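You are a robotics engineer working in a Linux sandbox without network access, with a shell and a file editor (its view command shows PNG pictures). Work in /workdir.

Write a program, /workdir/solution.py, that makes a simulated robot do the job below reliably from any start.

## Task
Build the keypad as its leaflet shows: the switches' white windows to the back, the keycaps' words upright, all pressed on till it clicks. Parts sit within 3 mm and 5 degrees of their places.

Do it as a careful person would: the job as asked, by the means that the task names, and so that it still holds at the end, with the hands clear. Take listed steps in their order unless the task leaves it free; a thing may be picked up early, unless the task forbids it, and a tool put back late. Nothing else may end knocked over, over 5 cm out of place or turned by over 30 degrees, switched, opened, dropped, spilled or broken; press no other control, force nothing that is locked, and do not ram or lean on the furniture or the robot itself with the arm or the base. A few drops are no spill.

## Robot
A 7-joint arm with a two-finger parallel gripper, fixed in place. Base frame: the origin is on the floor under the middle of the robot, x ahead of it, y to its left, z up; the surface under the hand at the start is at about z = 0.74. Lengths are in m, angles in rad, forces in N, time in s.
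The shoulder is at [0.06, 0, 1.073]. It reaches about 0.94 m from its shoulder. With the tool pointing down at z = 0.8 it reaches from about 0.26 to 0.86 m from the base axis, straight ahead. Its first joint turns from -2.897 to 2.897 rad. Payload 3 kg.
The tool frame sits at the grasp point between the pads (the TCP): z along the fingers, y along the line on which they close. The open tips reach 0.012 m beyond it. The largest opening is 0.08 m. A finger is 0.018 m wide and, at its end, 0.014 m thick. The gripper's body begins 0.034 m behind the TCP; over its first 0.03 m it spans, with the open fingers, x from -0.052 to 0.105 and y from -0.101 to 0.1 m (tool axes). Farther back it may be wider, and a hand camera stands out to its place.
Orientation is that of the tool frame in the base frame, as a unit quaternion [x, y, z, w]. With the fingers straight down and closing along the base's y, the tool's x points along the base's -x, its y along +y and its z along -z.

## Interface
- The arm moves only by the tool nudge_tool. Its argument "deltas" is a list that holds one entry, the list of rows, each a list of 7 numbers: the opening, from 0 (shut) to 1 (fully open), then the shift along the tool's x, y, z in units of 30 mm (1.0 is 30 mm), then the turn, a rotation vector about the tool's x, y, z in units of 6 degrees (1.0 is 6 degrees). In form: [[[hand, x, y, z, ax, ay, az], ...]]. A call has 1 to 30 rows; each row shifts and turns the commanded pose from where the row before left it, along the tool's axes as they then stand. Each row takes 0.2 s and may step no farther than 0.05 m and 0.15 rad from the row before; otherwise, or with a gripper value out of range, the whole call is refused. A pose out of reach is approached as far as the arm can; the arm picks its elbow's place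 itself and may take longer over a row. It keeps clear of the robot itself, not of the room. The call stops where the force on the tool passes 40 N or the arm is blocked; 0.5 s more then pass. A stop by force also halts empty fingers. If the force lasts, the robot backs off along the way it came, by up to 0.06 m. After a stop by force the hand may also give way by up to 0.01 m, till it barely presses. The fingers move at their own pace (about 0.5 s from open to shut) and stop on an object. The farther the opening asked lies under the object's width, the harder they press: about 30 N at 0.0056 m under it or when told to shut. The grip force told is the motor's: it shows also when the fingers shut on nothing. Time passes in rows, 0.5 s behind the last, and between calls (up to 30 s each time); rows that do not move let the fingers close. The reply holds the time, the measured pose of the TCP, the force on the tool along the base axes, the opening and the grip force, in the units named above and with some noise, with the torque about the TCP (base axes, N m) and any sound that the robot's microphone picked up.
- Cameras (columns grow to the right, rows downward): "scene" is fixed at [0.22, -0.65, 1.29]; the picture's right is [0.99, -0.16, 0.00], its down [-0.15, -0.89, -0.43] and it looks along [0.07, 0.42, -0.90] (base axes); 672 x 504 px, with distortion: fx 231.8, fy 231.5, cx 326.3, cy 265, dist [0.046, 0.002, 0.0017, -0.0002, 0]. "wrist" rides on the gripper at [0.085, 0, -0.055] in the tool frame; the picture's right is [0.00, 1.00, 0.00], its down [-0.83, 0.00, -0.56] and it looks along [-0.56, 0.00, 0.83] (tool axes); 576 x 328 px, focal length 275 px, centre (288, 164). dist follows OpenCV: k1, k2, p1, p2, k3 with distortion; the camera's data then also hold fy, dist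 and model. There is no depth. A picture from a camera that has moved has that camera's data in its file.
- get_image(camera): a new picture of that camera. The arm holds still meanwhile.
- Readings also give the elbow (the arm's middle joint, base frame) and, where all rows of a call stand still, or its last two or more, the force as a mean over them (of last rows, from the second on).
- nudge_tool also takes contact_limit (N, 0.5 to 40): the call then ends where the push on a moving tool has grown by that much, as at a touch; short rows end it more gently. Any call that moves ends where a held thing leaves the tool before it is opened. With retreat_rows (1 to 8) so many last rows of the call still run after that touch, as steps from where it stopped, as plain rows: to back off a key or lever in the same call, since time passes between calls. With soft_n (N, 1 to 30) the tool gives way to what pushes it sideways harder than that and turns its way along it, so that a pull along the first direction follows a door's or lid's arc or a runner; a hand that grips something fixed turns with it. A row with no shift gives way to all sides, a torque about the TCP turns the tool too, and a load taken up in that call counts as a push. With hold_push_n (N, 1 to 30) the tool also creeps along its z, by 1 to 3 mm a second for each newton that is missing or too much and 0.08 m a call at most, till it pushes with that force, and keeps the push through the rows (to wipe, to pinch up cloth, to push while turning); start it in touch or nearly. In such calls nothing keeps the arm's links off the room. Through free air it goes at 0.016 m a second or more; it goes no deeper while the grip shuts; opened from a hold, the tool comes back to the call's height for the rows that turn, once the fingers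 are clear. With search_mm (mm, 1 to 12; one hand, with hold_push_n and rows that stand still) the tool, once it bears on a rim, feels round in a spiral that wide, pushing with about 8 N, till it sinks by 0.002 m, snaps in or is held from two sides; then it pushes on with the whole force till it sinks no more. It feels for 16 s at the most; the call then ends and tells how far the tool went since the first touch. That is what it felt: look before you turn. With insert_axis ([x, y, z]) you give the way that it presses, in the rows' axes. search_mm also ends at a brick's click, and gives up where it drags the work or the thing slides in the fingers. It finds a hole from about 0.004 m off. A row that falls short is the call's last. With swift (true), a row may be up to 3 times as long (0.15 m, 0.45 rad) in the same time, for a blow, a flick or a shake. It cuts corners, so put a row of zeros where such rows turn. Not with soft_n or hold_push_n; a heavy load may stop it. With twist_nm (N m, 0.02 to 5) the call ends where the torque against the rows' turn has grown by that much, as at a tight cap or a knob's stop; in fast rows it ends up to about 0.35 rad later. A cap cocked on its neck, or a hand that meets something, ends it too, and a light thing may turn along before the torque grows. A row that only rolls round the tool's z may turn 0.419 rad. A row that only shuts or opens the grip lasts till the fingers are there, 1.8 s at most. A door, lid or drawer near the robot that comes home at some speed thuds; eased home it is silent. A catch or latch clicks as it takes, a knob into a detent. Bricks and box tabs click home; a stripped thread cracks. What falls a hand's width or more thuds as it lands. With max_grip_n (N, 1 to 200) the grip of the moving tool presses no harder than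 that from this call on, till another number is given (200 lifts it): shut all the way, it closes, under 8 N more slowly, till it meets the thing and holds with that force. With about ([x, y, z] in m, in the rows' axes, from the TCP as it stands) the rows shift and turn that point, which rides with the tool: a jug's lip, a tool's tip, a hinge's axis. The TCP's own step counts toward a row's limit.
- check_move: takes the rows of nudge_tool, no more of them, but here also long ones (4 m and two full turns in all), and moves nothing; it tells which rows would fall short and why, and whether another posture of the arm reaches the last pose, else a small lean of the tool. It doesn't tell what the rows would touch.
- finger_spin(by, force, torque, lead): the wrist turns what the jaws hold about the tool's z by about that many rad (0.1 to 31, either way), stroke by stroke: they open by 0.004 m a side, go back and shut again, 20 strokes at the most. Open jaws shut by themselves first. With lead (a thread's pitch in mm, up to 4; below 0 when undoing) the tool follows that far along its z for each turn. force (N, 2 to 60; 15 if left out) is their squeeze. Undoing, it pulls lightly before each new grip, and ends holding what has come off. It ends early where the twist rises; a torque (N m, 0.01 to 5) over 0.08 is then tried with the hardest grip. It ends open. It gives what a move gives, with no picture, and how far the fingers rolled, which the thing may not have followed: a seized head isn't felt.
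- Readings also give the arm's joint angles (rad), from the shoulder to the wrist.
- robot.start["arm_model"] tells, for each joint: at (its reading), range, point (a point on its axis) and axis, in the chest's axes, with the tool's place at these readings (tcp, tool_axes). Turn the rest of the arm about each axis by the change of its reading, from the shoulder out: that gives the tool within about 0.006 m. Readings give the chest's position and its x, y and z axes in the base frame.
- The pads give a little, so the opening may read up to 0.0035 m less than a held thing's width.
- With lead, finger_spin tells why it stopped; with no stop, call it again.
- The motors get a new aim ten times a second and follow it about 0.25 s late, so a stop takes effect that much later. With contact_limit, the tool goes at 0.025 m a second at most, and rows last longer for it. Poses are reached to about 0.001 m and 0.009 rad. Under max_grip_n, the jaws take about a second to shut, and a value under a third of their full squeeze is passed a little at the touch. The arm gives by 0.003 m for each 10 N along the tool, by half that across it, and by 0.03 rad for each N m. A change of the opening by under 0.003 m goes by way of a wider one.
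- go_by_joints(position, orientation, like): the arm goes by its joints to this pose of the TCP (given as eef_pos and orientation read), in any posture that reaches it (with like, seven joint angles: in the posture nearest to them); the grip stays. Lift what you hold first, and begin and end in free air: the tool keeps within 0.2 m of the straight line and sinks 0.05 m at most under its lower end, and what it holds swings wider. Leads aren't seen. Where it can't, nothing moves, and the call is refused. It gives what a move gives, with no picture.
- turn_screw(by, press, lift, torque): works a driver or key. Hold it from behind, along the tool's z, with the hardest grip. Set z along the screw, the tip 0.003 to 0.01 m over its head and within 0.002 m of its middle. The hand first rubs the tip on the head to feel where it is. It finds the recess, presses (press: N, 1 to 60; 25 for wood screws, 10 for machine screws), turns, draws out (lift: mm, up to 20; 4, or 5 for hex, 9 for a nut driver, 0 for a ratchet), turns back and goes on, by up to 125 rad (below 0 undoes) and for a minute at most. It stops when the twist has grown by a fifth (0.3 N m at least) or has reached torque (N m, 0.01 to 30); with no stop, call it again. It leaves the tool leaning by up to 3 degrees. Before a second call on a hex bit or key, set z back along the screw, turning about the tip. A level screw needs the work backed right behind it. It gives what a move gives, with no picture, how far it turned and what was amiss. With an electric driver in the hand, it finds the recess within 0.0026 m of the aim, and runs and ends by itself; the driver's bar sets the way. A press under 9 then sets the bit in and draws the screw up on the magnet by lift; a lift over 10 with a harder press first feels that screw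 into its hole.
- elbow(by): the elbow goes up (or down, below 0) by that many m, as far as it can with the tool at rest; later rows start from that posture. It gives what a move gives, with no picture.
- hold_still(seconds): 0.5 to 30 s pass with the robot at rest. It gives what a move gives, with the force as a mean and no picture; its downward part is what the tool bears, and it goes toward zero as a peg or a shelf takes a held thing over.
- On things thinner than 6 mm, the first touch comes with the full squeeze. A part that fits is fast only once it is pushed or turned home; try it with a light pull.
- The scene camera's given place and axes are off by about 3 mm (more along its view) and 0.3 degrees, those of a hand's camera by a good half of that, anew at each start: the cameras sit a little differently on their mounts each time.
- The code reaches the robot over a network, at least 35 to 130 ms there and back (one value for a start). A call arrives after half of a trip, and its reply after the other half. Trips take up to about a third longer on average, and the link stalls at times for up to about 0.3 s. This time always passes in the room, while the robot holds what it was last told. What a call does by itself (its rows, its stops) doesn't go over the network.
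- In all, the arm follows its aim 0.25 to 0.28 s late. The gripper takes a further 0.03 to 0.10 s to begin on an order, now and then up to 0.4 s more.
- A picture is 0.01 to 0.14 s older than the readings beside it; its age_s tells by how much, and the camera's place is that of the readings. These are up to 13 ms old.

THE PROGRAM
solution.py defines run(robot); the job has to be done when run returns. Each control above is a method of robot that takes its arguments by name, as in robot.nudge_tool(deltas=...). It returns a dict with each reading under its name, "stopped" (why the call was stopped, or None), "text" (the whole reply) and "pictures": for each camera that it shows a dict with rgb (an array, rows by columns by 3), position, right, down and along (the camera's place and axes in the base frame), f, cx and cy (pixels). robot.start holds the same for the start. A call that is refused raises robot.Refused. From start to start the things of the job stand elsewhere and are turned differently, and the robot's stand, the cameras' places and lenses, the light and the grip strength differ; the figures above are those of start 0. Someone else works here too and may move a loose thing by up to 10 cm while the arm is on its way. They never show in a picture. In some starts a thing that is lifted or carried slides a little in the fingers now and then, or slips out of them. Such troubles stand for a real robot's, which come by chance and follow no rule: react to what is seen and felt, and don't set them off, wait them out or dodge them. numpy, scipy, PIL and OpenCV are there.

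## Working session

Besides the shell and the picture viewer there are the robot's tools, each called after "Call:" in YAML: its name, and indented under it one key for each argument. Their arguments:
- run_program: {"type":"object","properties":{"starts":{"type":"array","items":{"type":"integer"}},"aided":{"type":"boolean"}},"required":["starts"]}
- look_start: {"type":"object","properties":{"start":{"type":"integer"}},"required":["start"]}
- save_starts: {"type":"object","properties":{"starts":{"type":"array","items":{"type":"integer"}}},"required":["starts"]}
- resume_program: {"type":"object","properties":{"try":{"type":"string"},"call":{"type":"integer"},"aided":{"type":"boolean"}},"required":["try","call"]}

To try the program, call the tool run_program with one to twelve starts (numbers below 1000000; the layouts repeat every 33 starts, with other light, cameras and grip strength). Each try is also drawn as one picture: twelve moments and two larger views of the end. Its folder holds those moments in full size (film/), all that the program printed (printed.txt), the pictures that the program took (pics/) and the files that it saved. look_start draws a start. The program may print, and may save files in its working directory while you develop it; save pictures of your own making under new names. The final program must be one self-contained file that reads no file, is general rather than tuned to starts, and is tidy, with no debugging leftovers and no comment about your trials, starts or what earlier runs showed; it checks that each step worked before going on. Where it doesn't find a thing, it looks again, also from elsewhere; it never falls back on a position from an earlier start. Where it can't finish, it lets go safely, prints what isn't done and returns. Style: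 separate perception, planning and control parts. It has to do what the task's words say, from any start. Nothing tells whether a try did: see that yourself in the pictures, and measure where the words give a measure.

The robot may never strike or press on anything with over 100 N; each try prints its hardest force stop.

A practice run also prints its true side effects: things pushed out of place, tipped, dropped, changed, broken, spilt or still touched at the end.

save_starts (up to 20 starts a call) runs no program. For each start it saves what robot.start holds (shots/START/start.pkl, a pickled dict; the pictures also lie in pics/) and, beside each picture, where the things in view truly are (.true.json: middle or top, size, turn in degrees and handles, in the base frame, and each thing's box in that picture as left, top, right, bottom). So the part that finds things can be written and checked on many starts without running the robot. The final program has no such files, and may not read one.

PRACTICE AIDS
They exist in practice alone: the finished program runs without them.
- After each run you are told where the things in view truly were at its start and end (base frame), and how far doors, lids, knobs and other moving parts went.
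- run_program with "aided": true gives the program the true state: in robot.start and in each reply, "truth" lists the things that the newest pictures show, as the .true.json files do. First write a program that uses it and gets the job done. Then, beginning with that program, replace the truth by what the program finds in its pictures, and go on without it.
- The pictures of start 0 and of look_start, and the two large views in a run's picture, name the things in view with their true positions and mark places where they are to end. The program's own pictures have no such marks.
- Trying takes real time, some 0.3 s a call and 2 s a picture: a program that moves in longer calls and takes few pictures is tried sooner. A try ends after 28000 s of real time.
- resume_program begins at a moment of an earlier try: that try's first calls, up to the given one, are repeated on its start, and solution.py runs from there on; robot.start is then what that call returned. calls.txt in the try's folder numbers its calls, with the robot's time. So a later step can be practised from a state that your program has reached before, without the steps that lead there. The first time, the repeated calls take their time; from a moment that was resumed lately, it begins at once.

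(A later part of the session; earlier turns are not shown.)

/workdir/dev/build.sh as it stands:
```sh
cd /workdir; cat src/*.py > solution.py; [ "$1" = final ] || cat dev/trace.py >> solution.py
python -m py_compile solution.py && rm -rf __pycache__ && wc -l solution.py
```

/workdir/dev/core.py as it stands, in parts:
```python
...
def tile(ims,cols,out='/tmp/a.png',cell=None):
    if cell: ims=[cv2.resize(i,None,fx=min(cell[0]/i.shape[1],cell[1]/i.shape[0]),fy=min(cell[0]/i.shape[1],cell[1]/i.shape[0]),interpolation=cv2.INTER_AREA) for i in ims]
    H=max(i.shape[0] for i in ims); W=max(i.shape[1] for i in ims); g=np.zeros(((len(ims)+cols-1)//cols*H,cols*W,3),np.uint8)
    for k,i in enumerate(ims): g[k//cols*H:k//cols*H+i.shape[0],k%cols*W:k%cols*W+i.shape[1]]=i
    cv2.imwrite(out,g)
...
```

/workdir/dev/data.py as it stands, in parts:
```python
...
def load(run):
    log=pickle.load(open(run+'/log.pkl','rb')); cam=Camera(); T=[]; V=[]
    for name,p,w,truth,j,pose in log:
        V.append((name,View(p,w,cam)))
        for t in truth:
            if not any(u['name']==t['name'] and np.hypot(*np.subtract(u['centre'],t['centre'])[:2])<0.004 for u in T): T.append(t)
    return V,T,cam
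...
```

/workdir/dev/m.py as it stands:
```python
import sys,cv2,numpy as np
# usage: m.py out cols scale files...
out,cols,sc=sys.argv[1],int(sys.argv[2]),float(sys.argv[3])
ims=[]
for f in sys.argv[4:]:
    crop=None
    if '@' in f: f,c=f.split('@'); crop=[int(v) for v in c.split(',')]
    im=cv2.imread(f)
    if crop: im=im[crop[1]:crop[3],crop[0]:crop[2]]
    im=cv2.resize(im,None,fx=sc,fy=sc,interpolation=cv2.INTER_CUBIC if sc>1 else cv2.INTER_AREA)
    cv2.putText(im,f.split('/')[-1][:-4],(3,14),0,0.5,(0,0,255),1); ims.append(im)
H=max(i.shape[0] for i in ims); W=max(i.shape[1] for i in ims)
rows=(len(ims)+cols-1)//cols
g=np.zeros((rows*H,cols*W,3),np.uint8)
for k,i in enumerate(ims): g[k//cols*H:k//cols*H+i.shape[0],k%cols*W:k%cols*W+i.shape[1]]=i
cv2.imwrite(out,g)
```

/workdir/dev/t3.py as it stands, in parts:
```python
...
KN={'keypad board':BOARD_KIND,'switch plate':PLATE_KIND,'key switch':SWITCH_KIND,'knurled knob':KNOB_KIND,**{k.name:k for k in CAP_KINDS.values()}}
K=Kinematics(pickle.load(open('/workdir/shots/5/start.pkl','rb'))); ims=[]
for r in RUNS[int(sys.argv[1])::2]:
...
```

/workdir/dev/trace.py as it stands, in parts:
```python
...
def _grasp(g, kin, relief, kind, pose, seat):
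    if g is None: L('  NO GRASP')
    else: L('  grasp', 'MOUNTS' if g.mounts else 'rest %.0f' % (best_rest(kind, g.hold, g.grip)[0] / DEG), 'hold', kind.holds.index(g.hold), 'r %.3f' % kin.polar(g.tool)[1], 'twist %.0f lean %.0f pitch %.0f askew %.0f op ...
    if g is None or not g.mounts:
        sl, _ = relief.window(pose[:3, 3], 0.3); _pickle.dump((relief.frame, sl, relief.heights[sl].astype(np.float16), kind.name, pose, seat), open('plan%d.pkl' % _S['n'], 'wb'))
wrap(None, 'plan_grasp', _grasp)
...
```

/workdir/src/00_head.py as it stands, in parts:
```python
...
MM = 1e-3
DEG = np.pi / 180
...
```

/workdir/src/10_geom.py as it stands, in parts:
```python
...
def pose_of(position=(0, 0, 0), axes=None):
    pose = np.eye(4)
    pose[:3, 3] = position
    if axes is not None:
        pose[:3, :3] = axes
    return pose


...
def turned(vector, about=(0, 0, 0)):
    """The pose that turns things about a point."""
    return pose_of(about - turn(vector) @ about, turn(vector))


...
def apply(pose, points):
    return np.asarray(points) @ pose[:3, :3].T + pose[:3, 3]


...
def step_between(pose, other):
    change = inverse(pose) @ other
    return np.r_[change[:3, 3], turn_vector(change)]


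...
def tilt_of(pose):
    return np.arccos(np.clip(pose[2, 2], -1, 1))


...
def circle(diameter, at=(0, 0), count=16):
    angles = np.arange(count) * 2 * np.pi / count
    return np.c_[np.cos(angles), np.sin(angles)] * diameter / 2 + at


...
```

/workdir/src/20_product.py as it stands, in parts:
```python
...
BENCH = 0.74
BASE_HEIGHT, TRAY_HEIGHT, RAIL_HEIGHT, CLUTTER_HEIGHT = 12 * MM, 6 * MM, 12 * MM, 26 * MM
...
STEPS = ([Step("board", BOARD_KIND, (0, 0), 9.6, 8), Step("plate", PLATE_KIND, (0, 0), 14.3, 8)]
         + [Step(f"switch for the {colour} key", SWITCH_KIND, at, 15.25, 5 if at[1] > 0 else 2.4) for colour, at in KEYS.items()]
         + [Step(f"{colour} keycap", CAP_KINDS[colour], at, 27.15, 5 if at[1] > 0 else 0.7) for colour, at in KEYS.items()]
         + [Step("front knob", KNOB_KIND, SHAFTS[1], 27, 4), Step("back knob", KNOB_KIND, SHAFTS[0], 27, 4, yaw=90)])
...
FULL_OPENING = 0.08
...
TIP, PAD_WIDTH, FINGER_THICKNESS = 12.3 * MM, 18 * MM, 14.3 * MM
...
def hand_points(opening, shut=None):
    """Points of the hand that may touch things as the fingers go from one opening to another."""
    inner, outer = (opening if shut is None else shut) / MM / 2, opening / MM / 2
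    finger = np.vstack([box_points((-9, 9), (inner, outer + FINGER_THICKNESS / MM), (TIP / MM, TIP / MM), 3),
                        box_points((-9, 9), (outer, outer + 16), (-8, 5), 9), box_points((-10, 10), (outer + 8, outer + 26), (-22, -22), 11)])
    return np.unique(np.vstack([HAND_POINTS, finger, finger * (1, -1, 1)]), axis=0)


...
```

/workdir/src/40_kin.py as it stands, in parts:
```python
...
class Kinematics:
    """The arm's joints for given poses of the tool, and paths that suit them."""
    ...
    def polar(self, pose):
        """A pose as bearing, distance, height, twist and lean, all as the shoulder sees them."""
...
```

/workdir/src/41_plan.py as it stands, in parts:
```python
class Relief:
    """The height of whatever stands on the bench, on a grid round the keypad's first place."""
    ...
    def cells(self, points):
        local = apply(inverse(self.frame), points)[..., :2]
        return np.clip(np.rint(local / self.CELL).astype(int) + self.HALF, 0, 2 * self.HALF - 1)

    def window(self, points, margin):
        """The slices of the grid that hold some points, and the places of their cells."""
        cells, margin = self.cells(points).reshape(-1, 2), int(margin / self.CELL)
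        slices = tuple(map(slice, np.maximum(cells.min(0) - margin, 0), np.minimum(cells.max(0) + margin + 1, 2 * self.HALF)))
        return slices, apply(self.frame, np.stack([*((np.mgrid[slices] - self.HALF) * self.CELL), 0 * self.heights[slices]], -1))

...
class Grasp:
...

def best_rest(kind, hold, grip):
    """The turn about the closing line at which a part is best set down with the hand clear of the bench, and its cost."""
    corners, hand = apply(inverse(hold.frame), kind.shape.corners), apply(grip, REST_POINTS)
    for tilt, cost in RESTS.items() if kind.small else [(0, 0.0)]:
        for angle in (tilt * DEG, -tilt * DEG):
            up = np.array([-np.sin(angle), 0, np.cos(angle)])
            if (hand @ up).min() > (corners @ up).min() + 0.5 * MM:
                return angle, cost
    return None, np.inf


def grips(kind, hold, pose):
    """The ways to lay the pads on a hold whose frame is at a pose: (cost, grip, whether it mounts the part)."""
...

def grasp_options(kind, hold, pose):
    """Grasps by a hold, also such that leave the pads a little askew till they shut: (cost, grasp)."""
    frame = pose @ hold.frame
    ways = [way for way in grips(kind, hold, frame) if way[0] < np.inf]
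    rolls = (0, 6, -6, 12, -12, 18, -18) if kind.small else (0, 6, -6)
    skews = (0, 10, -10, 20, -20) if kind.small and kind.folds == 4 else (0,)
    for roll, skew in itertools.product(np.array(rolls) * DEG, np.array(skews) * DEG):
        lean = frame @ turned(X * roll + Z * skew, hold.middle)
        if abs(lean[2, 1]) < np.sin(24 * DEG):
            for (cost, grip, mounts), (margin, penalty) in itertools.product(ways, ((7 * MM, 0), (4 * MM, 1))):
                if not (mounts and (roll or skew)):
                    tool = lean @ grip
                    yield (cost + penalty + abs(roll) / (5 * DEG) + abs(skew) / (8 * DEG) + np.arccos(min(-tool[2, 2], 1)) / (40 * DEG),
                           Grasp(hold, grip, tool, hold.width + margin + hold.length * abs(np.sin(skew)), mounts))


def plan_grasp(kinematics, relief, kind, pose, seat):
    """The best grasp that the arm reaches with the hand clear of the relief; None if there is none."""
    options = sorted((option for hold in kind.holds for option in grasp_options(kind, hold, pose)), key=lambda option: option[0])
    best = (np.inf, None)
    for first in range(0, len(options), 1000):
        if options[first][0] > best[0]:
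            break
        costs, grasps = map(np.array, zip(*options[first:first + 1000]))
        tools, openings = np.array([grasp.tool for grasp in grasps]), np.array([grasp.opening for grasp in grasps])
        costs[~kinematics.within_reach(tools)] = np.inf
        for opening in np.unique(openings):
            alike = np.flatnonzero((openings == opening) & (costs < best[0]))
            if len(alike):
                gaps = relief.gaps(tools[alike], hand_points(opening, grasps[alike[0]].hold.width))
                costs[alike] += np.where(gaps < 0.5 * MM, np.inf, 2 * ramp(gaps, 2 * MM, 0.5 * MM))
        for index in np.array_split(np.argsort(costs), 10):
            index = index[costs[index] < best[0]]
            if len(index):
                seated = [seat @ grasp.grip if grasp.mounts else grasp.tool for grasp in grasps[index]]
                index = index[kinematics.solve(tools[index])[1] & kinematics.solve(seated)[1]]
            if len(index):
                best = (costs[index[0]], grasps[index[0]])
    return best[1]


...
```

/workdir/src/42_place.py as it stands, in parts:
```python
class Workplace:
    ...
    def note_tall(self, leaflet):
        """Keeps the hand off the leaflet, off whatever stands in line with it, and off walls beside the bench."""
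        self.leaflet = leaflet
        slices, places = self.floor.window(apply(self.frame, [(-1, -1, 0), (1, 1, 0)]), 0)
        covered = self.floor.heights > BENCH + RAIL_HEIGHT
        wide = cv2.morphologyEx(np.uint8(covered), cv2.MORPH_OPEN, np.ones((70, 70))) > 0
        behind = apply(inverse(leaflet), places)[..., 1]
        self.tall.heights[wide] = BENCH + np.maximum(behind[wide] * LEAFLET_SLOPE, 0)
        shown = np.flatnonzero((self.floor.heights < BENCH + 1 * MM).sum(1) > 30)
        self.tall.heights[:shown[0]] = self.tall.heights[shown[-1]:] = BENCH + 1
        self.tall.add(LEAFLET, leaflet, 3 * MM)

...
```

```bash
cd /workdir && ls runs/022*/pics | head -4; P=runs/022_start58/pics; python dev/m.py /tmp/a.png 3 0.9 $(ls $P/*wrist.png | sed -n '14p;16p;20p;27p;29p;30p'); python - <<'E'
import json
for n in (25,23,18,21,6,4):
    import glob
    for f in glob.glob(f'/workdir/shots/{n}/pics/*.true.json'):
        T=json.load(open(f)); T=T if isinstance(T,list) else T['things']
        for t in T:
            if 'leaf' in t['name'] or 'plate' in t['name'] or 'tray' in t['name']: print(n,{k:v for k,v in t.items() if k!='box'})
E
```

```text
000_scene.json
000_scene.png
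000_wrist.json
000_wrist.png
25 {'name': 'switch plate', 'centre': [0.759, -0.054, 0.754], 'size': [0.15, 0.058, 0.005], 'yaw': -90.0, 'tilt': 0, 'foot_top_z': [0.752, 0.757]}
25 {'name': 'switch plate', 'centre': [0.759, -0.054, 0.754], 'size': [0.15, 0.058, 0.005], 'yaw': -90.0, 'tilt': 0, 'foot_top_z': [0.752, 0.757]}
23 {'name': 'switch plate', 'centre': [0.732, -0.1, 0.754], 'size': [0.15, 0.058, 0.005], 'yaw': -89.0, 'tilt': 0, 'foot_top_z': [0.752, 0.757]}
23 {'name': 'switch plate', 'centre': [0.732, -0.1, 0.754], 'size': [0.15, 0.058, 0.005], 'yaw': -89.0, 'tilt': 0, 'foot_top_z': [0.752, 0.757]}
18 {'name': 'switch plate', 'centre': [0.716, 0.498, 0.754], 'size': [0.15, 0.058, 0.005], 'yaw': -45.0, 'tilt': 0, 'foot_top_z': [0.752, 0.757]}
18 {'name': 'switch plate', 'centre': [0.716, 0.498, 0.754], 'size': [0.15, 0.058, 0.005], 'yaw': -45.0, 'tilt': 0, 'foot_top_z': [0.752, 0.757]}
21 {'name': 'switch plate', 'centre': [0.752, 0.463, 0.754], 'size': [0.15, 0.058, 0.005], 'yaw': -45.0, 'tilt': 0, 'foot_top_z': [0.752, 0.757]}
21 {'name': 'switch plate', 'centre': [0.752, 0.463, 0.754], 'size': [0.15, 0.058, 0.005], 'yaw': -45.0, 'tilt': 0, 'foot_top_z': [0.752, 0.757]}
6 {'name': 'switch plate', 'centre': [0.86, -0.098, 0.754], 'size': [0.15, 0.058, 0.005], 'yaw': -88.0, 'tilt': 0, 'foot_top_z': [0.752, 0.757]}
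6 {'name': 'switch plate', 'centre': [0.86, -0.098, 0.754], 'size': [0.15, 0.058, 0.005], 'yaw': -88.0, 'tilt': 0, 'foot_top_z': [0.752, 0.757]}
4 {'name': 'switch plate', 'centre': [0.698, 0.466, 0.754], 'size': [0.15, 0.058, 0.005], 'yaw': -45.0, 'tilt': 0, 'foot_top_z': [0.752, 0.757]}
4 {'name': 'switch plate', 'centre': [0.698, 0.466, 0.754], 'size': [0.15, 0.058, 0.005], 'yaw': -45.0, 'tilt': 0, 'foot_top_z': [0.752, 0.757]}
```

View /tmp/a.png

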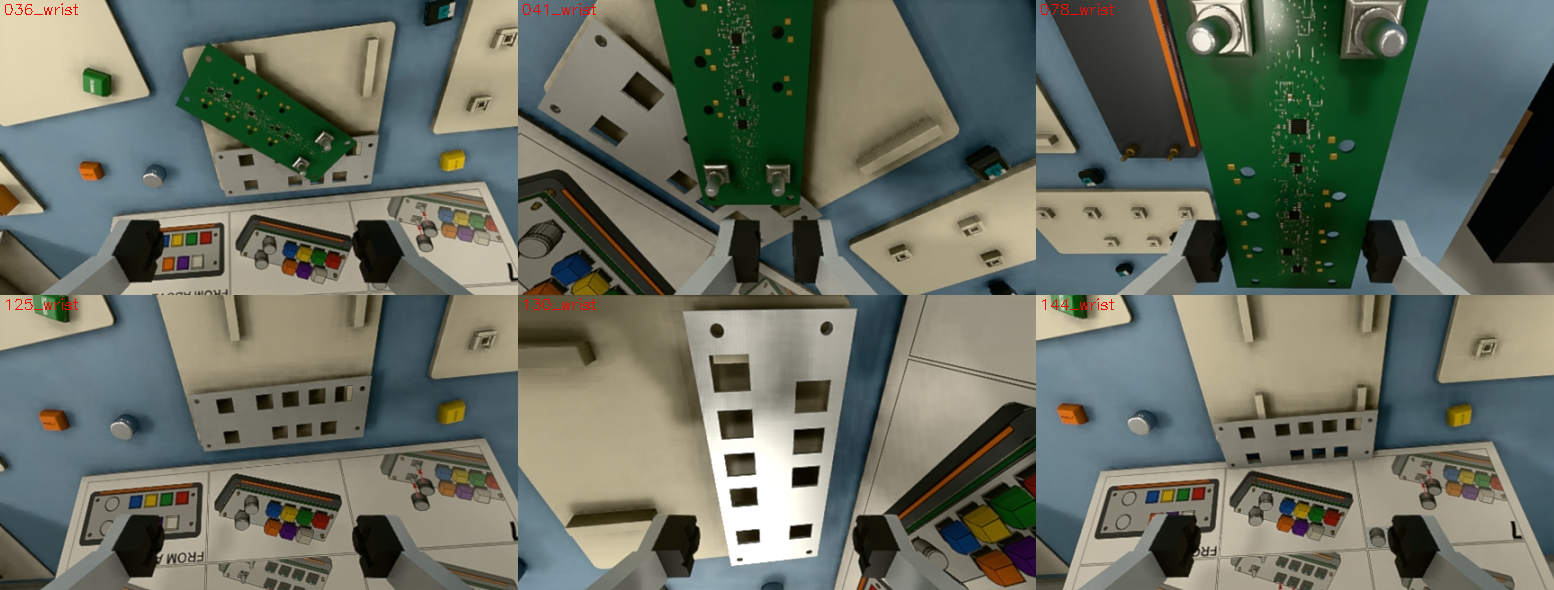

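```bash
cd /workdir && python - <<'E'
p='src/41_plan.py'; s=open(p).read()
a=s.index('def grasp_options'); b=s.index('def plan_grasp')
s=s[:a]+'''def grasp_options(kind, hold, pose):
    """Grasps by a hold, also such that meet the part askew or off its middle and right it as they shut: (cost, grasp)."""
    frame = pose @ hold.frame
    ways = [way for way in grips(kind, hold, frame) if way[0] < np.inf]
    wide, boxy = hold.width > 0.03, kind.small and kind.folds == 4
    rolls = both_ways(2, 4, 5.5) if wide else both_ways(6, 12, 18) if kind.small else both_ways(6)
    skews, slides = both_ways(10, 20) if boxy else both_ways(), both_ways(4, 8.5) if wide else both_ways()
    for roll, skew, slide in itertools.product(rolls * DEG, skews * DEG, slides * MM):
        lean = frame @ turned(X * roll + Z * skew, hold.middle) @ pose_of(Y * slide)
        deeper = pose_of(Z * (hold.width / 2 + abs(slide)) * abs(np.sin(roll)))
        spread = hold.width + hold.length * abs(np.sin(skew)) + 2 * abs(slide)
        awkward = abs(roll) / (5 * DEG) + abs(skew) / (8 * DEG) + abs(slide) / (4 * MM)
        for cost, grip, mounts in ways if abs(lean[2, 1]) < np.sin(24 * DEG) else ():
            if not (mounts and (roll or skew)):
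                tool = lean @ grip @ deeper
                cost += awkward + np.arccos(min(-tool[2, 2], 1)) / (40 * DEG)
                for margin, penalty in ((7 * MM, 0), (4 * MM, 1)):
                    if spread + margin <= FULL_OPENING:
                        yield cost + penalty, Grasp(hold, grip @ deeper, tool, spread + margin, mounts)


'''+s[b:]
s=s.replace('''def best_rest(''','''def both_ways(*values):
    return np.array([0, *(sign * value for value in values for sign in (1, -1))], float)


def best_rest(''',1)
open(p,'w').write(s)
E
cat > dev/replan.py <<'E'
from core import *
K=Kinematics(pickle.load(open('/workdir/shots/5/start.pkl','rb')))
KINDS={s.kind.name:s.kind for s in STEPS}
def load(f):
    frame,sl,h,name,pose,seat=pickle.load(open(f,'rb')); R=Relief(frame,BENCH+CLUTTER_HEIGHT); R.heights[sl]=h; return R,KINDS[name],pose,seat
def say(g,kind,pose):
    if g is None: return 'NONE'
    return ' '.join(map(str,['MOUNTS' if g.mounts else 'rest %.0f' % (best_rest(kind, g.hold, g.grip)[0] / DEG), 'hold', kind.holds.index(g.hold), 'r %.3f' % K.polar(g.tool)[1], 'twist %.0f lean %.0f pitch %.0f open %.1f' % (K.polar(g.tool)[3] / DEG, 180 - tilt_of(g.tool) / DEG, 180 - tilt_of(g.grip) / DEG, (g.opening - g.hold.width) * 1e3),'askew',np.round(step_between(pose @ g.hold.frame @ g.grip, g.tool)*[1e3,1e3,1e3,57.3,57.3,57.3])[[1,3,5]], 'tip', apply(g.grip, (0, 0, TIP))[[0, 2]] * 1e3]))
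def show(R,kind,pose,g,size=None):
    sl,pl=R.window(pose[:3,3],size or (.05 if kind.small else .13)); im=cv2.applyColorMap(np.uint8(np.clip((R.heights[sl]-BENCH)*8000,0,255)),cv2.COLORMAP_VIRIDIS); sc=300/im.shape[0]
    im=cv2.resize(im,None,fx=sc,fy=sc,interpolation=cv2.INTER_NEAREST)
    for pts,col in ((apply(pose,kind.shape.points[::2]),(255,255,255)),(apply(g.tool,[q for q in hand_points(g.opening) if q[2]>.012]) if g else [],(0,0,255))):
        for p in pts: c=(R.cells(p)-[sl[0].start,sl[1].start])*sc; cv2.circle(im,(int(c[1]),int(c[0])),1,col,-1)
    return np.ascontiguousarray(im.transpose(1,0,2)[::-1])
if __name__=='__main__':
    ims=[]
    for f in sys.argv[1:]:
        R,kind,pose,seat=load(f); t=time.time(); g=plan_grasp(K,R,kind,pose,seat); print(f.split('/')[-2:],kind.name,'tilt %.0f'%(tilt_of(pose)/DEG),say(g,kind,pose),'%.1fs'%(time.time()-t)); ims.append(show(R,kind,pose,g))
    tile(ims,min(5,len(ims)))
E
sed -i 's/astype(np.float16)/astype(np.float32)/' dev/trace.py; cd dev; python replan.py ../runs/022*/plan{31,105,122}.pkl; cd ..; python dev/m.py /tmp/b.png 2 1 runs/022*/relief25.png /tmp/a.png
```

```text
['022_start58', 'plan31.pkl'] board tilt 1 rest 0 hold 3 r 0.666 twist 112 lean 1 pitch 0 open 7.0 askew [0. 0. 0.] tip [0. 7.] 0.8s
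['022_start58', 'plan105.pkl'] plate tilt 1 MOUNTS hold 0 r 0.693 twist -85 lean 1 pitch 0 open 21.0 askew [-8.  0.  0.] tip [ 0.  -3.2] 0.1s
['022_start58', 'plan122.pkl'] plate tilt 3 NONE 0.4s
```

View /tmp/b.png

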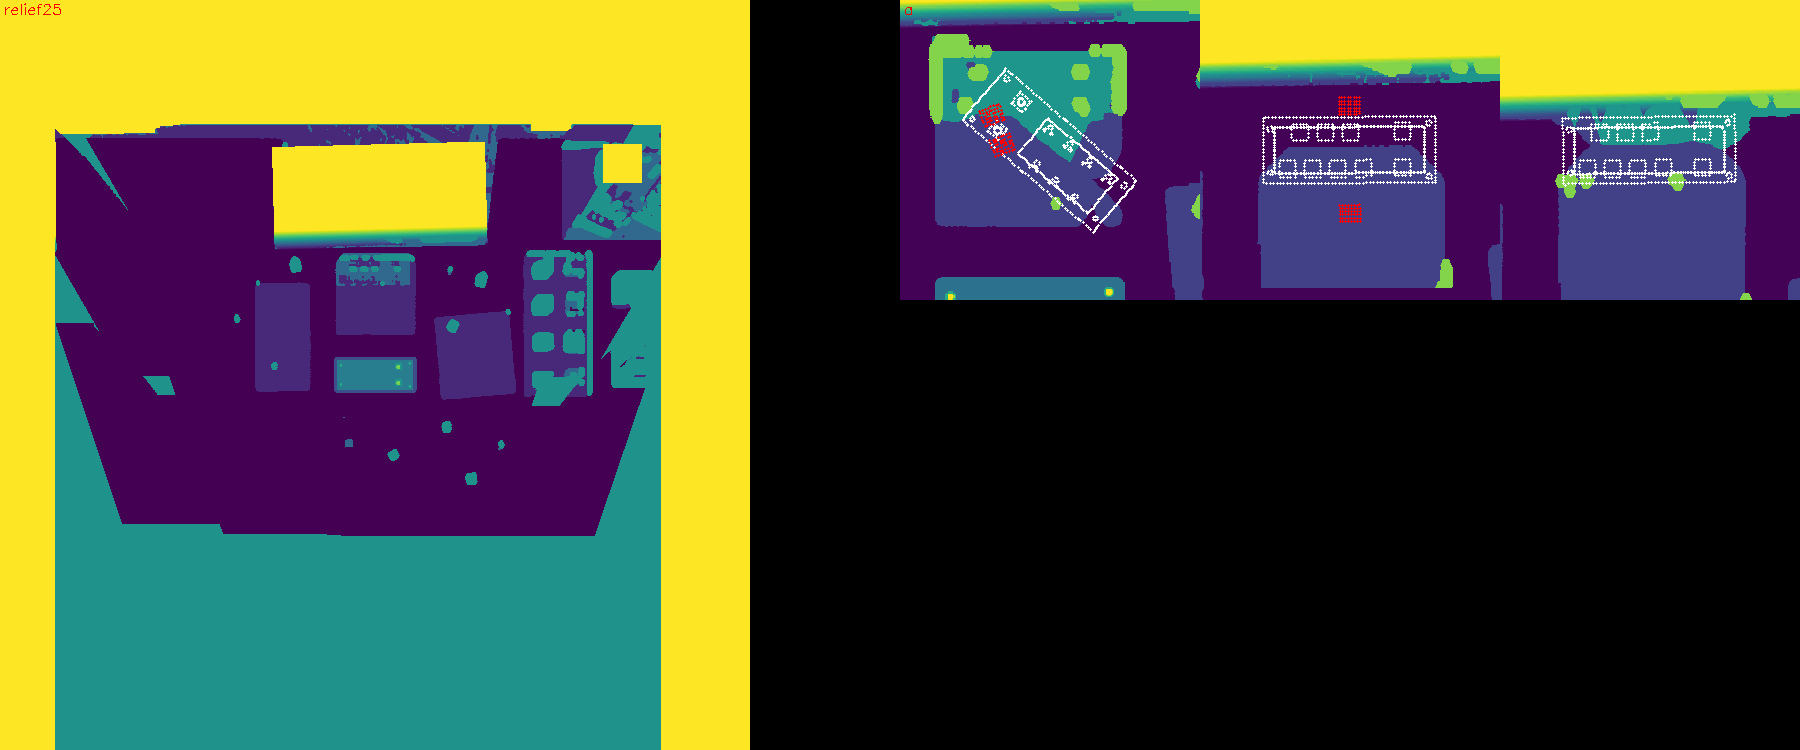

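```bash
cd /workdir && sed -i 's/covered = self.floor.heights > BENCH + RAIL_HEIGHT/covered = self.floor.heights > BENCH + 1 * MM/' src/42_place.py && sh dev/build.sh
```

```text
1596 solution.py
```

Call:
run_program:
  starts: [58,56]

```text
start 58: the program ran to its end; ended at 83 s after 41 calls; force stops 0; side effects: kp board is still touched; picture: runs/023_start58/film.png
truly, at the start (base frame, m): keypad board middle [0.707, -0.074, 0.765], turned 49.0 degrees; switch plate middle [0.759, -0.054, 0.754], turned -90.0 degrees; key switch middle [0.669, 0.217, 0.749], turned 99.0 degrees; red keycap middle [0.352, -0.246, 0.745], turned 3.0 degrees; key switch middle [0.637, 0.051, 0.749], turned 7.0 degrees; green keycap middle [0.656, -0.209, 0.751], turned 153.0 degrees; key switch middle [0.575, 0.146, 0.754], turned -172.0 degrees; yellow keycap middle [0.777, 0.104, 0.745], turned -169.0 degrees; key switch middle [0.482, 0.066, 0.749], turned 97.0 degrees; blue keycap middle [0.454, -0.196, 0.745], turned -175.0 degrees; key switch middle [0.484, -0.087, 0.749], turned 45.0 degrees; white keycap middle [0.423, -0.001, 0.745], turned 91.0 degrees; key switch middle [0.471, 0.009, 0.749], turned -130.0 degrees; purple keycap middle [0.399, -0.091, 0.745], turned -154.0 degrees; key switch middle [0.653, 0.267, 0.749], turned 143.0 degrees; orange keycap middle [0.747, -0.265, 0.745], turned 80.0 degrees
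truly, at the end (base frame, m): keypad board middle [0.394, 0.308, 0.761], turned -89.0 degrees; switch plate middle [0.759, -0.054, 0.754], turned -90.0 degrees; key switch middle [0.669, 0.217, 0.749], turned 99.0 degrees; red keycap middle [0.352, -0.246, 0.745], turned 3.0 degrees; key switch middle [0.637, 0.051, 0.749], turned 7.0 degrees; green keycap middle [0.656, -0.209, 0.751], turned 153.0 degrees; key switch middle [0.575, 0.146, 0.754], turned -172.0 degrees; yellow keycap middle [0.777, 0.104, 0.745], turned -169.0 degrees; key switch middle [0.482, 0.066, 0.749], turned 97.0 degrees; blue keycap middle [0.454, -0.196, 0.745], turned -175.0 degrees; key switch middle [0.484, -0.087, 0.749], turned 45.0 degrees; white keycap middle [0.423, -0.001, 0.745], turned 91.0 degrees; key switch middle [0.471, 0.009, 0.749], turned -130.0 degrees; purple keycap middle [0.399, -0.091, 0.745], turned -154.0 degrees; key switch middle [0.653, 0.267, 0.749], turned 143.0 degrees; orange keycap middle [0.747, -0.265, 0.745], turned 80.0 degrees
board: the fingers do not hold the board as they should
ot hold the {self.held.kind.name} as they should")
<run_path>.Mishap: the fingers do not hold the board as they should

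During handling of the above exception, another exception occurred:

Traceback (most recent call last):
  File "solution.py", line 1592, in run
    try: _run(Spy(robot))
         ~~~~^^^^^^^^^^^^
  File "solution.py", line 1517, in run
    fitter.recover()
    ~~~~~~~~~~~~~~^^
  File "solution.py", line 1498, in recover
    self.set_down()
    ~~~~~~~~~~~~~^^
  File "solution.py", line 1400, in set_down
    self.carry(shifted(tool, 12 * MM * Z))
    ~~~~~~~~~~^^^^^^^^^^^^^^^^^^^^^^^^^^^^
  File "solution.py", line 1357, in carry
    self.check_grip()
    ~~~~~~~~~~~~~~~^^
  File "solution.py", line 1361, in check_grip
    raise Mishap(f"the fingers do not hold the {self.held.kind.name} as they should")
<run_path>.Mishap: the fingers do not hold the board as they should

start 56: the program ran to its end; ended at 1113 s after 609 calls; force stops 0; side effects: none; picture: runs/023_start56/film.png
truly, at the start (base frame, m): keypad board middle [0.431, 0.068, 0.753], turned -18.0 degrees; switch plate middle [0.732, -0.1, 0.754], turned -89.0 degrees; key switch middle [0.688, 0.163, 0.749], turned -105.0 degrees; red keycap middle [0.426, -0.061, 0.745], turned 61.0 degrees; key switch middle [0.459, 0.204, 0.749], turned 67.0 degrees; green keycap middle [0.799, -0.299, 0.745], turned 15.0 degrees; key switch middle [0.395, -0.124, 0.749], turned 30.0 degrees; yellow keycap middle [0.447, -0.145, 0.745], turned -166.0 degrees; key switch middle [0.548, 0.037, 0.755], turned -133.0 degrees; blue keycap middle [0.738, -0.319, 0.745], turned -40.0 degrees; key switch middle [0.643, 0.181, 0.749], turned 64.0 degrees; white keycap middle [0.566, -0.225, 0.751], turned -179.0 degrees; key switch middle [0.62, 0.071, 0.754], turned -134.0 degrees; purple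 keycap middle [0.511, -0.284, 0.749], turned -91.0 degrees; key switch middle [0.775, 0.1, 0.749], turned -163.0 degrees; orange keycap middle [0.483, -0.064, 0.745], turned 129.0 degrees
truly, at the end (base frame, m): keypad board middle [0.565, -0.105, 0.769], turned -92.0 degrees; switch plate middle [0.565, -0.105, 0.764], turned -93.0 degrees; red keycap middle [0.426, -0.061, 0.745], turned 61.0 degrees; key switch middle [0.551, -0.05, 0.768], turned -93.0 degrees; green keycap middle [0.799, -0.299, 0.745], turned 15.0 degrees; yellow keycap middle [0.447, -0.145, 0.745], turned -166.0 degrees; blue keycap middle [0.738, -0.319, 0.745], turned -40.0 degrees; key switch middle [0.55, -0.072, 0.768], turned -93.0 degrees; key switch middle [0.449, -0.33, 0.748], turned 92.0 degrees; orange keycap middle [0.483, -0.064, 0.745], turned 129.0 degrees; copper heat sink middle [0.55, -0.434, 0.756], turned -90.0 degrees; keycap board middle [0.6, -0.297, 0.743], turned -93.0 degrees; computer module middle [0.55, -0.496, 0.757], turned -90.0 degrees; copper heat sink middle [0.622, -0.434, 0.756], turned -90.0 degrees; computer module middle [0.622, -0.496, 0.757], turned -90.0 degrees; module board middle [0.658, -0.466, 0.748], turned -90.0 degrees
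switch for the purple key: there is no free way for the arm
switch for the blue key: there is no free way for the arm
switch for the blue key: there is no free way for the arm
switch for the blue key: there is no free way for the arm
switch for the blue key: there is no free way for the arm
Not done: switch for the blue key, white keycap, purple keycap, orange keycap, red keycap, green keycap, yellow keycap, blue keycap, front knob, back knob
```

```bash
cd /workdir; tail -22 runs/023_start58/log.txt | head -6| cut -c1-200; grep -v "fit pick" runs/023_start56/log.txt | cut -c1-420 | head -120
```

```text
Traceback (most recent call last):
  File "solution.py", line 1592, in run
    try: _run(Spy(robot))
         ~~~~^^^^^^^^^^^^
  File "solution.py", line 1517, in run
[   2    2s p1]   find_base 0.00 [0. 0. 0.] yaw 0.0 tilt 0.0
[   4    6s p2]   find_base 0.69 [ 560.6 -105.4  752. ] yaw -89.7 tilt 0.0
[  14   26s p7]   fit get_bearings [3, 4, 5, 6, 7] score 0.76 moved [-0.54 -0.08  0.    0.    0.   -0.68]
[  26   48s p13] survey [8, 9, 10, 11, 12, 13] keypad [ 560.5 -104.8  752. ] yaw -90.4 tilt 0.0 leaflet [  0. 272.   0.] yaw -0.0 tilt 0.0
[  26   48s p13] STEP board real 26
[  30   60s p15]   seen board [14, 15] [431.5  68.1 746.4] yaw -18.5 tilt 1.2 edge 0.77 ov 0.86  belief 2.60
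[  30   60s p15]   grasp MOUNTS hold 0 r 0.378 twist -29 lean 1 pitch 0 askew 0 open 7.0 tip [ 0.  -3.2]
[  37   74s p16]   picked w 57.1 off [ 0.05  0.   -0.01]
[  39   78s p17]   fit regard_keypad [17] score 0.68 moved [ 0.68  0.93  0.    0.   -0.   -0.1 ]
[  39   78s p17]   fit regard_held [17] score 0.80 moved [-0.47  0.12  0.09  0.11 -0.02 -0.25]
[  50   92s p17]   creep False 11.1 -0.0,-0.5,12.2(-0,0,-0.2) -0.3,-1.0,11.2(-0,0,1.3) -0.0,-1.0,11.1(-3,-3,2.4) -0.1,-0.9,11.1(-1,-5,4.1)
[  56   99s p17]   creep False 12.0 -0.3,0.2,12.3(-0,-0,-0.1) 0.6,1.0,12.0(-0,-0,2.5) 0.6,0.8,12.0(1,1,6.4)
[  61  105s p17]   creep False 11.3 0.1,0.1,12.7(-3,-0,0.7) -0.2,-0.4,11.6(-3,-0,1.9) -0.3,-0.4,11.3(-3,-3,5.1)
[  68  114s p17]   creep False 10.3 -0.2,0.3,12.4(0,0,-0.4) 0.9,1.0,12.2(-0,-0,1.6) 0.2,-0.9,10.7(0,-1,0.3) -0.1,-0.8,10.3(1,-4,2.6) -0.1,-0.6,10.3(2,-7,3.9)
[  84  134s p17]   creep False -0.4 -0.4,0.1,12.7(0,0,-0.3) -0.2,-0.8,10.6(-1,0,-0.3) 0.1,-0.1,10.5(-2,-2,0.7) 0.1,-0.3,10.2(-3,-2,1.9) -0.2,-0.4,8.3(-0,-3,1.8) -0.3,-1.0,7.0(-0,-2,1.8) -0.4,-1.0,4.7(-2,-1,0.5) -0.2,-1.0,3.6(0,-0,-0.1) 0.0,-0.6,3.3(-2,-4,2.6) -0.2,-0.6,1.5(-1,-1,2.6) -0.2,-0.6,1.3(-0,-1,2.7) 0.0,-0.8,-0.5(-1,-1,2.9) 0.0,-0.8,-0.4(-2,-1,5.8)
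[  84  134s p17]   let go [ 561.3 -106.1  770.2] yaw 89.4 tilt 179.9 F [-1.37  1.53  5.78]
[  98  160s p23] survey [18, 19, 20, 21, 22, 23] keypad [ 561.5 -105.5  752. ] yaw -90.5 tilt 0.0 leaflet [  0. 272.   0.] yaw -0.0 tilt 0.0
[  98  160s p23] STEP plate real 103
[ 102  169s p25]   seen plate [24, 25] [732.5 -99.9 756.2] yaw -89.2 tilt 0.6 edge 0.81 ov 0.94  belief 2.79
[ 102  169s p25]   grasp MOUNTS hold 0 r 0.680 twist -81 lean 1 pitch 0 askew 0 open 7.0 tip [ 0.  -3.2]
[ 113  187s p26]   picked w 57.2 off [-0.01  0.   -0.47]
[ 115  190s p27]   fit regard_keypad [27] score 0.73 moved [ 0.82  1.21  0.    0.   -0.   -0.26]
[ 115  190s p27]   fit regard_held [27] score 0.83 moved [ 0.51  0.11  0.57  0.56 -0.08  0.07]
[ 126  205s p27]    FORCE [0.5622, -0.105, 0.7813] [-5.4, 5.8, 4.8]
[ 128  207s p27]    FORCE [0.5623, -0.105, 0.7792] [-5.9, 4.0, 6.3]
[ 132  212s p27]    HEARD snap [0.5614, -0.105, 0.7742]
[ 132  212s p27]   creep True -0.2 -0.1,-0.6,9.8(-2,-1,1.6) -0.3,-0.5,9.6(-2,-4,3.9) -0.8,-0.3,8.7(-4,-5,3.7) -0.8,-0.5,6.9(-5,-6,3.6) -0.8,-0.4,5.0(-4,-4,2.5) -0.8,-0.4,4.8(-4,-6,6.6) -0.6,-0.6,2.9(-4,-4,7.3) -0.5,-1.0,2.5(-3,-2,3.4) -0.8,-1.1,1.6(-3,-2,3.5) -0.8,-1.3,-0.2(-3,-2,2.4)
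[ 132  212s p27]   let go [ 561.4 -105.   774.2] yaw 89.0 tilt 179.4 F [-2.28  2.93  2.44]
[ 146  239s p33] survey [28, 29, 30, 31, 32, 33] keypad [ 562.7 -106.4  752. ] yaw -90.7 tilt 0.0 leaflet [  0. 272.   0.] yaw -0.0 tilt 0.0
[ 146  239s p33] STEP switch for the white key real 153
[ 150  250s p35]   seen switch [34, 35] [548.8  37.7 754.7] yaw -133.7 tilt 0.0 edge 0.69 ov 0.76  belief 2.18
[ 150  250s p35]   grasp MOUNTS hold 0 r 0.490 twist 42 lean 0 pitch 0 askew 0 open 7.0 tip [ 0.  -0.1]
[ 161  270s p36]   picked w 14.5 off [-0.23  0.   -0.19]
[ 163  273s p37]   fit regard_keypad [37] score 0.72 moved [-1.13 -1.44  0.    0.    0.   -0.17]
[ 163  273s p37]   fit regard_held [37] score 0.43 moved [ 0.36 -0.12  0.   -0.01 -0.   -0.01]
[ 178  292s p37]    HEARD snap [0.5778, -0.0615, 0.7796]
[ 178  292s p37]   creep True 0.3 -0.5,0.1,6.0(0,0,-0.2) 0.8,-0.6,5.8(-0,0,0.4) 0.6,-0.1,5.1(-0,-0,0.7) -0.5,0.1,3.6(-0,0,-0.0) -0.4,0.3,2.7(-3,-1,0.4) -0.3,0.1,1.4(-1,-0,0.9) -0.3,0.1,1.2(-0,-1,2.3) -0.4,-0.1,0.3(-0,-2,3.4)
[ 178  292s p37]   let go [577.8 -61.5 779.6] yaw -91.1 tilt 179.6 F [-1.71  0.38  3.4 ]
[ 180  294s p37] STEP switch for the purple key real 191
[ 184  304s p39]   seen switch [38, 39] [619.7  72.3 752.7] yaw 135.2 tilt 146.1 edge 0.72 ov 0.78  belief 2.34
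[ 184  304s p39]   grasp rest -110 hold 0 r 0.566 twist 125 lean 9 pitch 138 askew 0 open 7.0 tip [-4.46 -3.76]
[ 195  324s p40]   picked w 14.8 off [0.1  0.   0.42]
[ 198  334s p40]    stopped stopped in row 11: the force on the tool changed by as much as was asked; the commanded pose now lies on the r [0.4546, -0.3391, 0.7549] [-1.0, 0.2, 3.0]
[ 198  334s p40]   let go [ 454.6 -339.1  754.9] yaw -90.1 tilt 151.9 F [-1.   0.2  3. ]
[ 204  347s p42]   seen switch [41, 42] [ 454.7 -331.6  748.7] yaw -175.8 tilt 88.2 edge 0.56 ov 0.62  belief 1.53
[ 204  347s p42]   grasp rest -20 hold 1 r 0.513 twist -46 lean 22 pitch 66 askew 0 open 7.0 tip [-2.74 -0.97]
[ 214  366s p43]   picked w 14.9 off [0.19 0.   0.23]
[ 216  373s p43]    stopped stopped in row 10: the force on the tool changed by as much as was asked; the commanded pose now lies on the r [0.455, -0.3372, 0.7562] [0.4, 0.1, 0.2]
[ 216  373s p43]   let go [ 455.  -337.2  756.2] yaw 89.6 tilt 134.0 F [0.4 0.1 0.2]
[ 222  384s p45]   seen switch [44, 45] [ 455.9 -313.   746.8] yaw 177.2 tilt 146.9 edge 0.63 ov 0.78  belief 1.90
[ 222  384s p45]   grasp rest -90 hold 1 r 0.501 twist -55 lean 10 pitch 138 askew 0 open 7.0 tip [2.23 2.26]
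[ 235  410s p46]   picked w 14.9 off [ 0.25  0.   -0.03]
[ 237  417s p46]    stopped stopped in row 10: the force on the tool changed by as much as was asked; the commanded pose now lies on the r [0.4539, -0.3373, 0.7589] [-0.5, -0.2, -0.2]
[ 237  417s p46]   let go [ 453.9 -337.3  758.9] yaw 89.6 tilt 132.1 F [-0.5 -0.2 -0.2]
[ 243  428s p48]   seen switch [47, 48] [ 454.9 -332.   747.5] yaw -179.1 tilt 76.6 edge 0.68 ov 0.65  belief 2.15
[ 243  428s p48]   grasp rest -12 hold 1 r 0.514 twist -49 lean 17 pitch 60 askew 0 open 7.0 tip [-1.3 -0.5]
[ 254  448s p49]   picked w 15.0 off [ 0.48  0.   -0.33]
[ 256  455s p49]    stopped stopped in row 11: the force on the tool changed by as much as was asked; the commanded pose now lies on the r [0.4472, -0.3333, 0.7564] [-0.4, -0.9, 0.6]
[ 256  455s p49]   let go [ 447.2 -333.3  756.4] yaw 29.9 tilt 132.3 F [-0.4 -0.9  0.6]
[ 262  468s p51]   seen switch [50, 51] [ 471.1 -319.6  747. ] yaw -62.2 tilt 144.8 edge 0.68 ov 0.81  belief 2.13
[ 262  468s p51]   grasp rest 110 hold 1 r 0.522 twist 65 lean 4 pitch 144 askew 0 open 7.0 tip [-0.66  4.44]
[ 274  490s p52]   picked w 14.8 off [ 0.34  0.   -0.61]
[ 276  496s p52]    stopped stopped in row 10: the force on the tool changed by as much as was asked; the commanded pose now lies on the r [0.4506, -0.3299, 0.7568] [0.3, 0.5, 1.2]
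[ 276  496s p52]   let go [ 450.6 -329.9  756.8] yaw 179.4 tilt 145.7 F [0.3 0.5 1.2]
[ 282  506s p54]   seen switch [53, 54] [ 449.8 -330.3  747.9] yaw 91.6 tilt 77.6 edge 0.62 ov 0.68  belief 1.87
[ 282  506s p54]   grasp rest -12 hold 1 r 0.514 twist 221 lean 24 pitch 54 askew 0 open 7.0 tip [-1.21 -0.63]
[ 282  506s p54] MISHAP there is no free way for the arm
[ 283  512s p54] STEP switch for the purple key real 316
[ 287  523s p56]   seen switch [55, 56] [688.8 163.1 749.5] yaw -104.9 tilt 0.0 edge 0.70 ov 0.79  belief 2.24
[ 287  523s p56]   grasp MOUNTS hold 0 r 0.650 twist 61 lean 0 pitch 0 askew 0 open 7.0 tip [ 0.  -0.1]
[ 294  543s p57]   picked w 14.4 off [0.32 0.   0.25]
[ 296  546s p58]   fit regard_keypad [58] score 0.73 moved [0.02 0.24 0.   0.   0.   0.03]
[ 296  546s p58]   fit regard_held [58] score 0.43 moved [-0.06 -0.07  0.    0.    0.   -0.  ]
[ 310  563s p58]    HEARD snap [0.5777, -0.0839, 0.7804]
[ 310  563s p58]   creep True 0.7 0.4,-0.4,5.4(-0,0,-0.3) -0.6,-0.4,5.6(-0,-0,-0.0) -0.3,0.2,4.8(-2,-1,1.7) -0.7,0.3,2.6(-3,-0,1.6) -0.6,0.1,1.9(-1,-0,1.1) -0.7,-0.4,1.7(-1,1,2.2) -1.0,-0.1,0.7(-3,1,1.3)
[ 310  563s p58]   let go [577.7 -83.9 780.4] yaw -91.1 tilt 179.6 F [1.29 3.26 1.32]
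[ 312  566s p58] STEP switch for the orange key real 351
[ 316  576s p60]   seen switch [59, 60] [774.8 100.5 748.9] yaw -163.0 tilt 0.0 edge 0.62 ov 0.73  belief 1.85
[ 316  576s p60]   grasp MOUNTS hold 0 r 0.722 twist 189 lean 0 pitch 0 askew 0 open 7.0 tip [ 0.  -0.1]
[ 325  597s p61]   picked w 14.7 off [-0.13  0.   -0.08]
[ 328  607s p62]   fit regard_keypad [62] score 0.76 moved [-0.03  0.95  0.   -0.   -0.   -0.03]
[ 328  607s p62]   fit regard_held [62] score 0.54 moved [ 1.28  0.4  -0.   -0.01 -0.    0.  ]
[ 335  617s p62]   creep False 5.2 -0.1,-0.2,5.6(0,-0,-0.1) -1.0,0.9,5.3(0,-0,1.4) -0.8,0.5,5.2(-0,-0,4.0)
[ 345  628s p62]   creep False 4.8 0.5,0.1,6.4(-0,0,-0.0) 0.3,0.2,5.2(-0,-0,-0.0) -0.9,0.4,4.8(0,-0,2.8) -0.9,0.2,4.8(-0,0,4.0)
[ 358  644s p62]    HEARD snap [0.5776, -0.1062, 0.7798]
[ 358  644s p62]   creep True 0.4 -0.1,0.3,5.2(-0,-0,0.0) 0.4,-0.5,4.0(-0,-0,0.7) 0.5,-0.4,4.0(-0,-0,0.1) 0.3,-0.2,3.5(2,-3,2.3) 0.2,-0.5,1.3(2,-3,2.6) 0.4,-0.6,1.1(1,-2,2.1) 0.5,-0.8,0.4(1,-4,3.6)
[ 358  644s p62]   let go [ 577.6 -106.2  779.8] yaw 88.9 tilt 179.8 F [-3.8  -0.85  3.56]
[ 360  648s p62] STEP switch for the red key real 411
[ 364  657s p64]   seen switch [63, 64] [459.  205.  749.3] yaw 66.3 tilt 0.0 edge 0.71 ov 0.69  belief 2.30
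[ 364  657s p64]   grasp MOUNTS hold 0 r 0.449 twist 39 lean 0 pitch 0 askew 0 open 7.0 tip [ 0.  -0.1]
[ 376  682s p65]   picked w 14.7 off [ 0.36  0.   -0.46]
[ 378  688s p66]   fit regard_keypad [66] score 0.65 moved [ 0.35 -0.16  0.    0.    0.    0.02]
[ 378  688s p66]   fit regard_held [66] score 0.55 moved [ 0.32  0.35 -0.   -0.    0.    0.01]
[ 392  706s p66]    HEARD snap [0.5462, -0.052, 0.7795]
[ 392  706s p66]   creep True 0.5 -0.2,0.3,6.4(-0,0,-0.1) -0.3,0.5,5.1(-0,-0,0.1) 0.2,-0.4,4.0(0,-0,1.8) 0.3,-0.5,2.2(1,-2,0.9) 0.3,-0.7,1.6(1,-1,1.6) 0.3,-0.7,1.5(0,-1,2.3) 0.6,-0.9,0.5(1,-2,3.7)
[ 392  706s p66]   let go [546.2 -52.  779.5] yaw 89.1 tilt 179.7 F [-1.89 -0.84  3.72]
[ 394  709s p66] STEP switch for the green key real 453
[ 398  718s p68]   seen switch [67, 68] [643.7 181.9 749.3] yaw 64.1 tilt 0.0 edge 0.64 ov 0.69  belief 1.94
[ 398  718s p68]   grasp MOUNTS hold 0 r 0.611 twist 47 lean 0 pitch 0 askew 0 open 7.0 tip [ 0.  -0.1]
[ 410  744s p69]   picked w 14.8 off [-0.32  0.   -0.26]
[ 412  750s p70]   fit regard_keypad [70] score 0.67 moved [-0.08  1.04  0.    0.    0.   -0.5 ]
[ 412  750s p70]   fit regard_held [70] score 0.51 moved [-0.05  0.38 -0.   -0.01  0.    0.01]
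[ 426  768s p70]    HEARD snap [0.5469, -0.0732, 0.7798]
[ 426  768s p70]   creep True 0.6 -0.0,-0.8,5.6(0,0,-0.1) -0.0,-0.8,5.6(-0,0,-0.1) 1.0,-0.6,4.7(-0,-0,0.4) 0.4,-0.6,3.7(0,-3,2.4) 0.1,-0.6,1.9(1,-3,1.2) 0.1,-0.6,1.6(1,-4,3.0) 0.4,-1.2,0.6(1,-3,3.4)
[ 426  768s p70]   let go [546.9 -73.2 779.8] yaw 88.7 tilt 179.7 F [-3.1  -0.61  3.4 ]
[ 428  772s p70] STEP switch for the yellow key real 494
[ 432  780s p72]   seen switch [71, 72] [ 396.  -123.4  749. ] yaw 29.2 tilt 0.0 edge 0.68 ov 0.68  belief 2.14
[ 432  780s p72]   grasp MOUNTS hold 0 r 0.358 twist 49 lean 0 pitch 0 askew 0 open 7.0 tip [ 0.  -0.1]
[ 444  805s p73]   picked w 14.5 off [ 0.41  0.   -0.06]
[ 446  810s p74]   fit regard_keypad [74] score 0.69 moved [-0.59  1.66  0.    0.   -0.   -1.12]
[ 446  810s p74]   fit regard_held [74] score 0.56 moved [ 1.21  0.32 -0.   -0.01 -0.    0.  ]
[ 458  826s p74]   creep False 4.1 -0.7,-0.4,6.0(-0,0,0.0) -0.7,-0.5,4.9(0,0,-0.1) 0.2,0.0,4.3(0,0,1.1) 0.3,-0.1,4.2(0,0,2.7) 0.0,-0.2,4.1(1,-1,4.8)
[ 469  839s p74]   creep False 4.2 -0.6,0.0,6.5(-0,0,0.1) 0.2,0.2,5.6(-0,0,0.1) 0.7,-0.5,4.5(-0,0,0.6) 0.3,0.4,4.4(-0,-0,2.0) 0.3,0.6,4.2(-0,-0,4.8)
[ 478  850s p74]   creep False 4.2 0.2,-0.0,5.6(-0,0,-0.1) 0.2,-0.0,5.6(-0,0,0.4) 0.6,-0.2,4.6(-0,-0,-0.1) 0.5,-0.2,3.9(0,-0,1.1) 0.2,0.7,4.2(3,-1,3.0)
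[ 486  859s p74]   creep False 4.2 0.0,-0.2,5.6(0,0,0.4) 0.0,-0.2,4.5(-0,0,0.4) 0.0,-0.1,4.3(-0,-0,2.1) 0.0,-0.1,4.3(0,-0,2.8) 0.0,0.1,4.2(0,-0,5.2)
[ 497  872s p74]   creep False 4.0 -0.0,0.6,6.2(-0,-0,-0.1) -0.1,0.3,5.0(-0,-0,0.1) -0.0,0.5,4.3(-0,0,0.6) -0.0,0.5,4.1(-0,-0,2.2) 0.2,0.1,4.0(-0,1,4.7)
[ 505  882s p74]   creep False 4.3 0.2,-0.2,5.7(-0,-0,0.2) 0.9,0.1,4.7(0,-0,-0.1) 0.2,-0.5,4.7(0,-0,-0.1) 0.2,-0.4,4.4(-0,0,2.0) 0.2,-0.3,4.3(0,-1,5.2)
[ 520  900s p74]   creep False -0.2 -1.0,0.3,5.0(-0,0,-0.0) -1.0,0.3,4.4(0,-0,1.0) -0.8,-0.2,4.4(-0,1,2.7) 0.6,-0.7,2.1(0,-1,0.4) 0.6,-0.6,1.5(1,-4,0.9) 0.4,-0.8,0.7(0,-2,1.1) 0.5,-0.9,0.4(0,-1,2.3) 0.6,-1.1,-0.2(0,-1,2.7) 0.6,-0.9,-0.2(1,-4,6.3)
[ 520  900s p74]   let go [548.5 -95.4 779.2] yaw 87.6 tilt 179.5 F [-4.23 -0.6   6.34]
[ 524  906s p74]    HEARD snap [0.5501, -0.0946, 0.7897]
```

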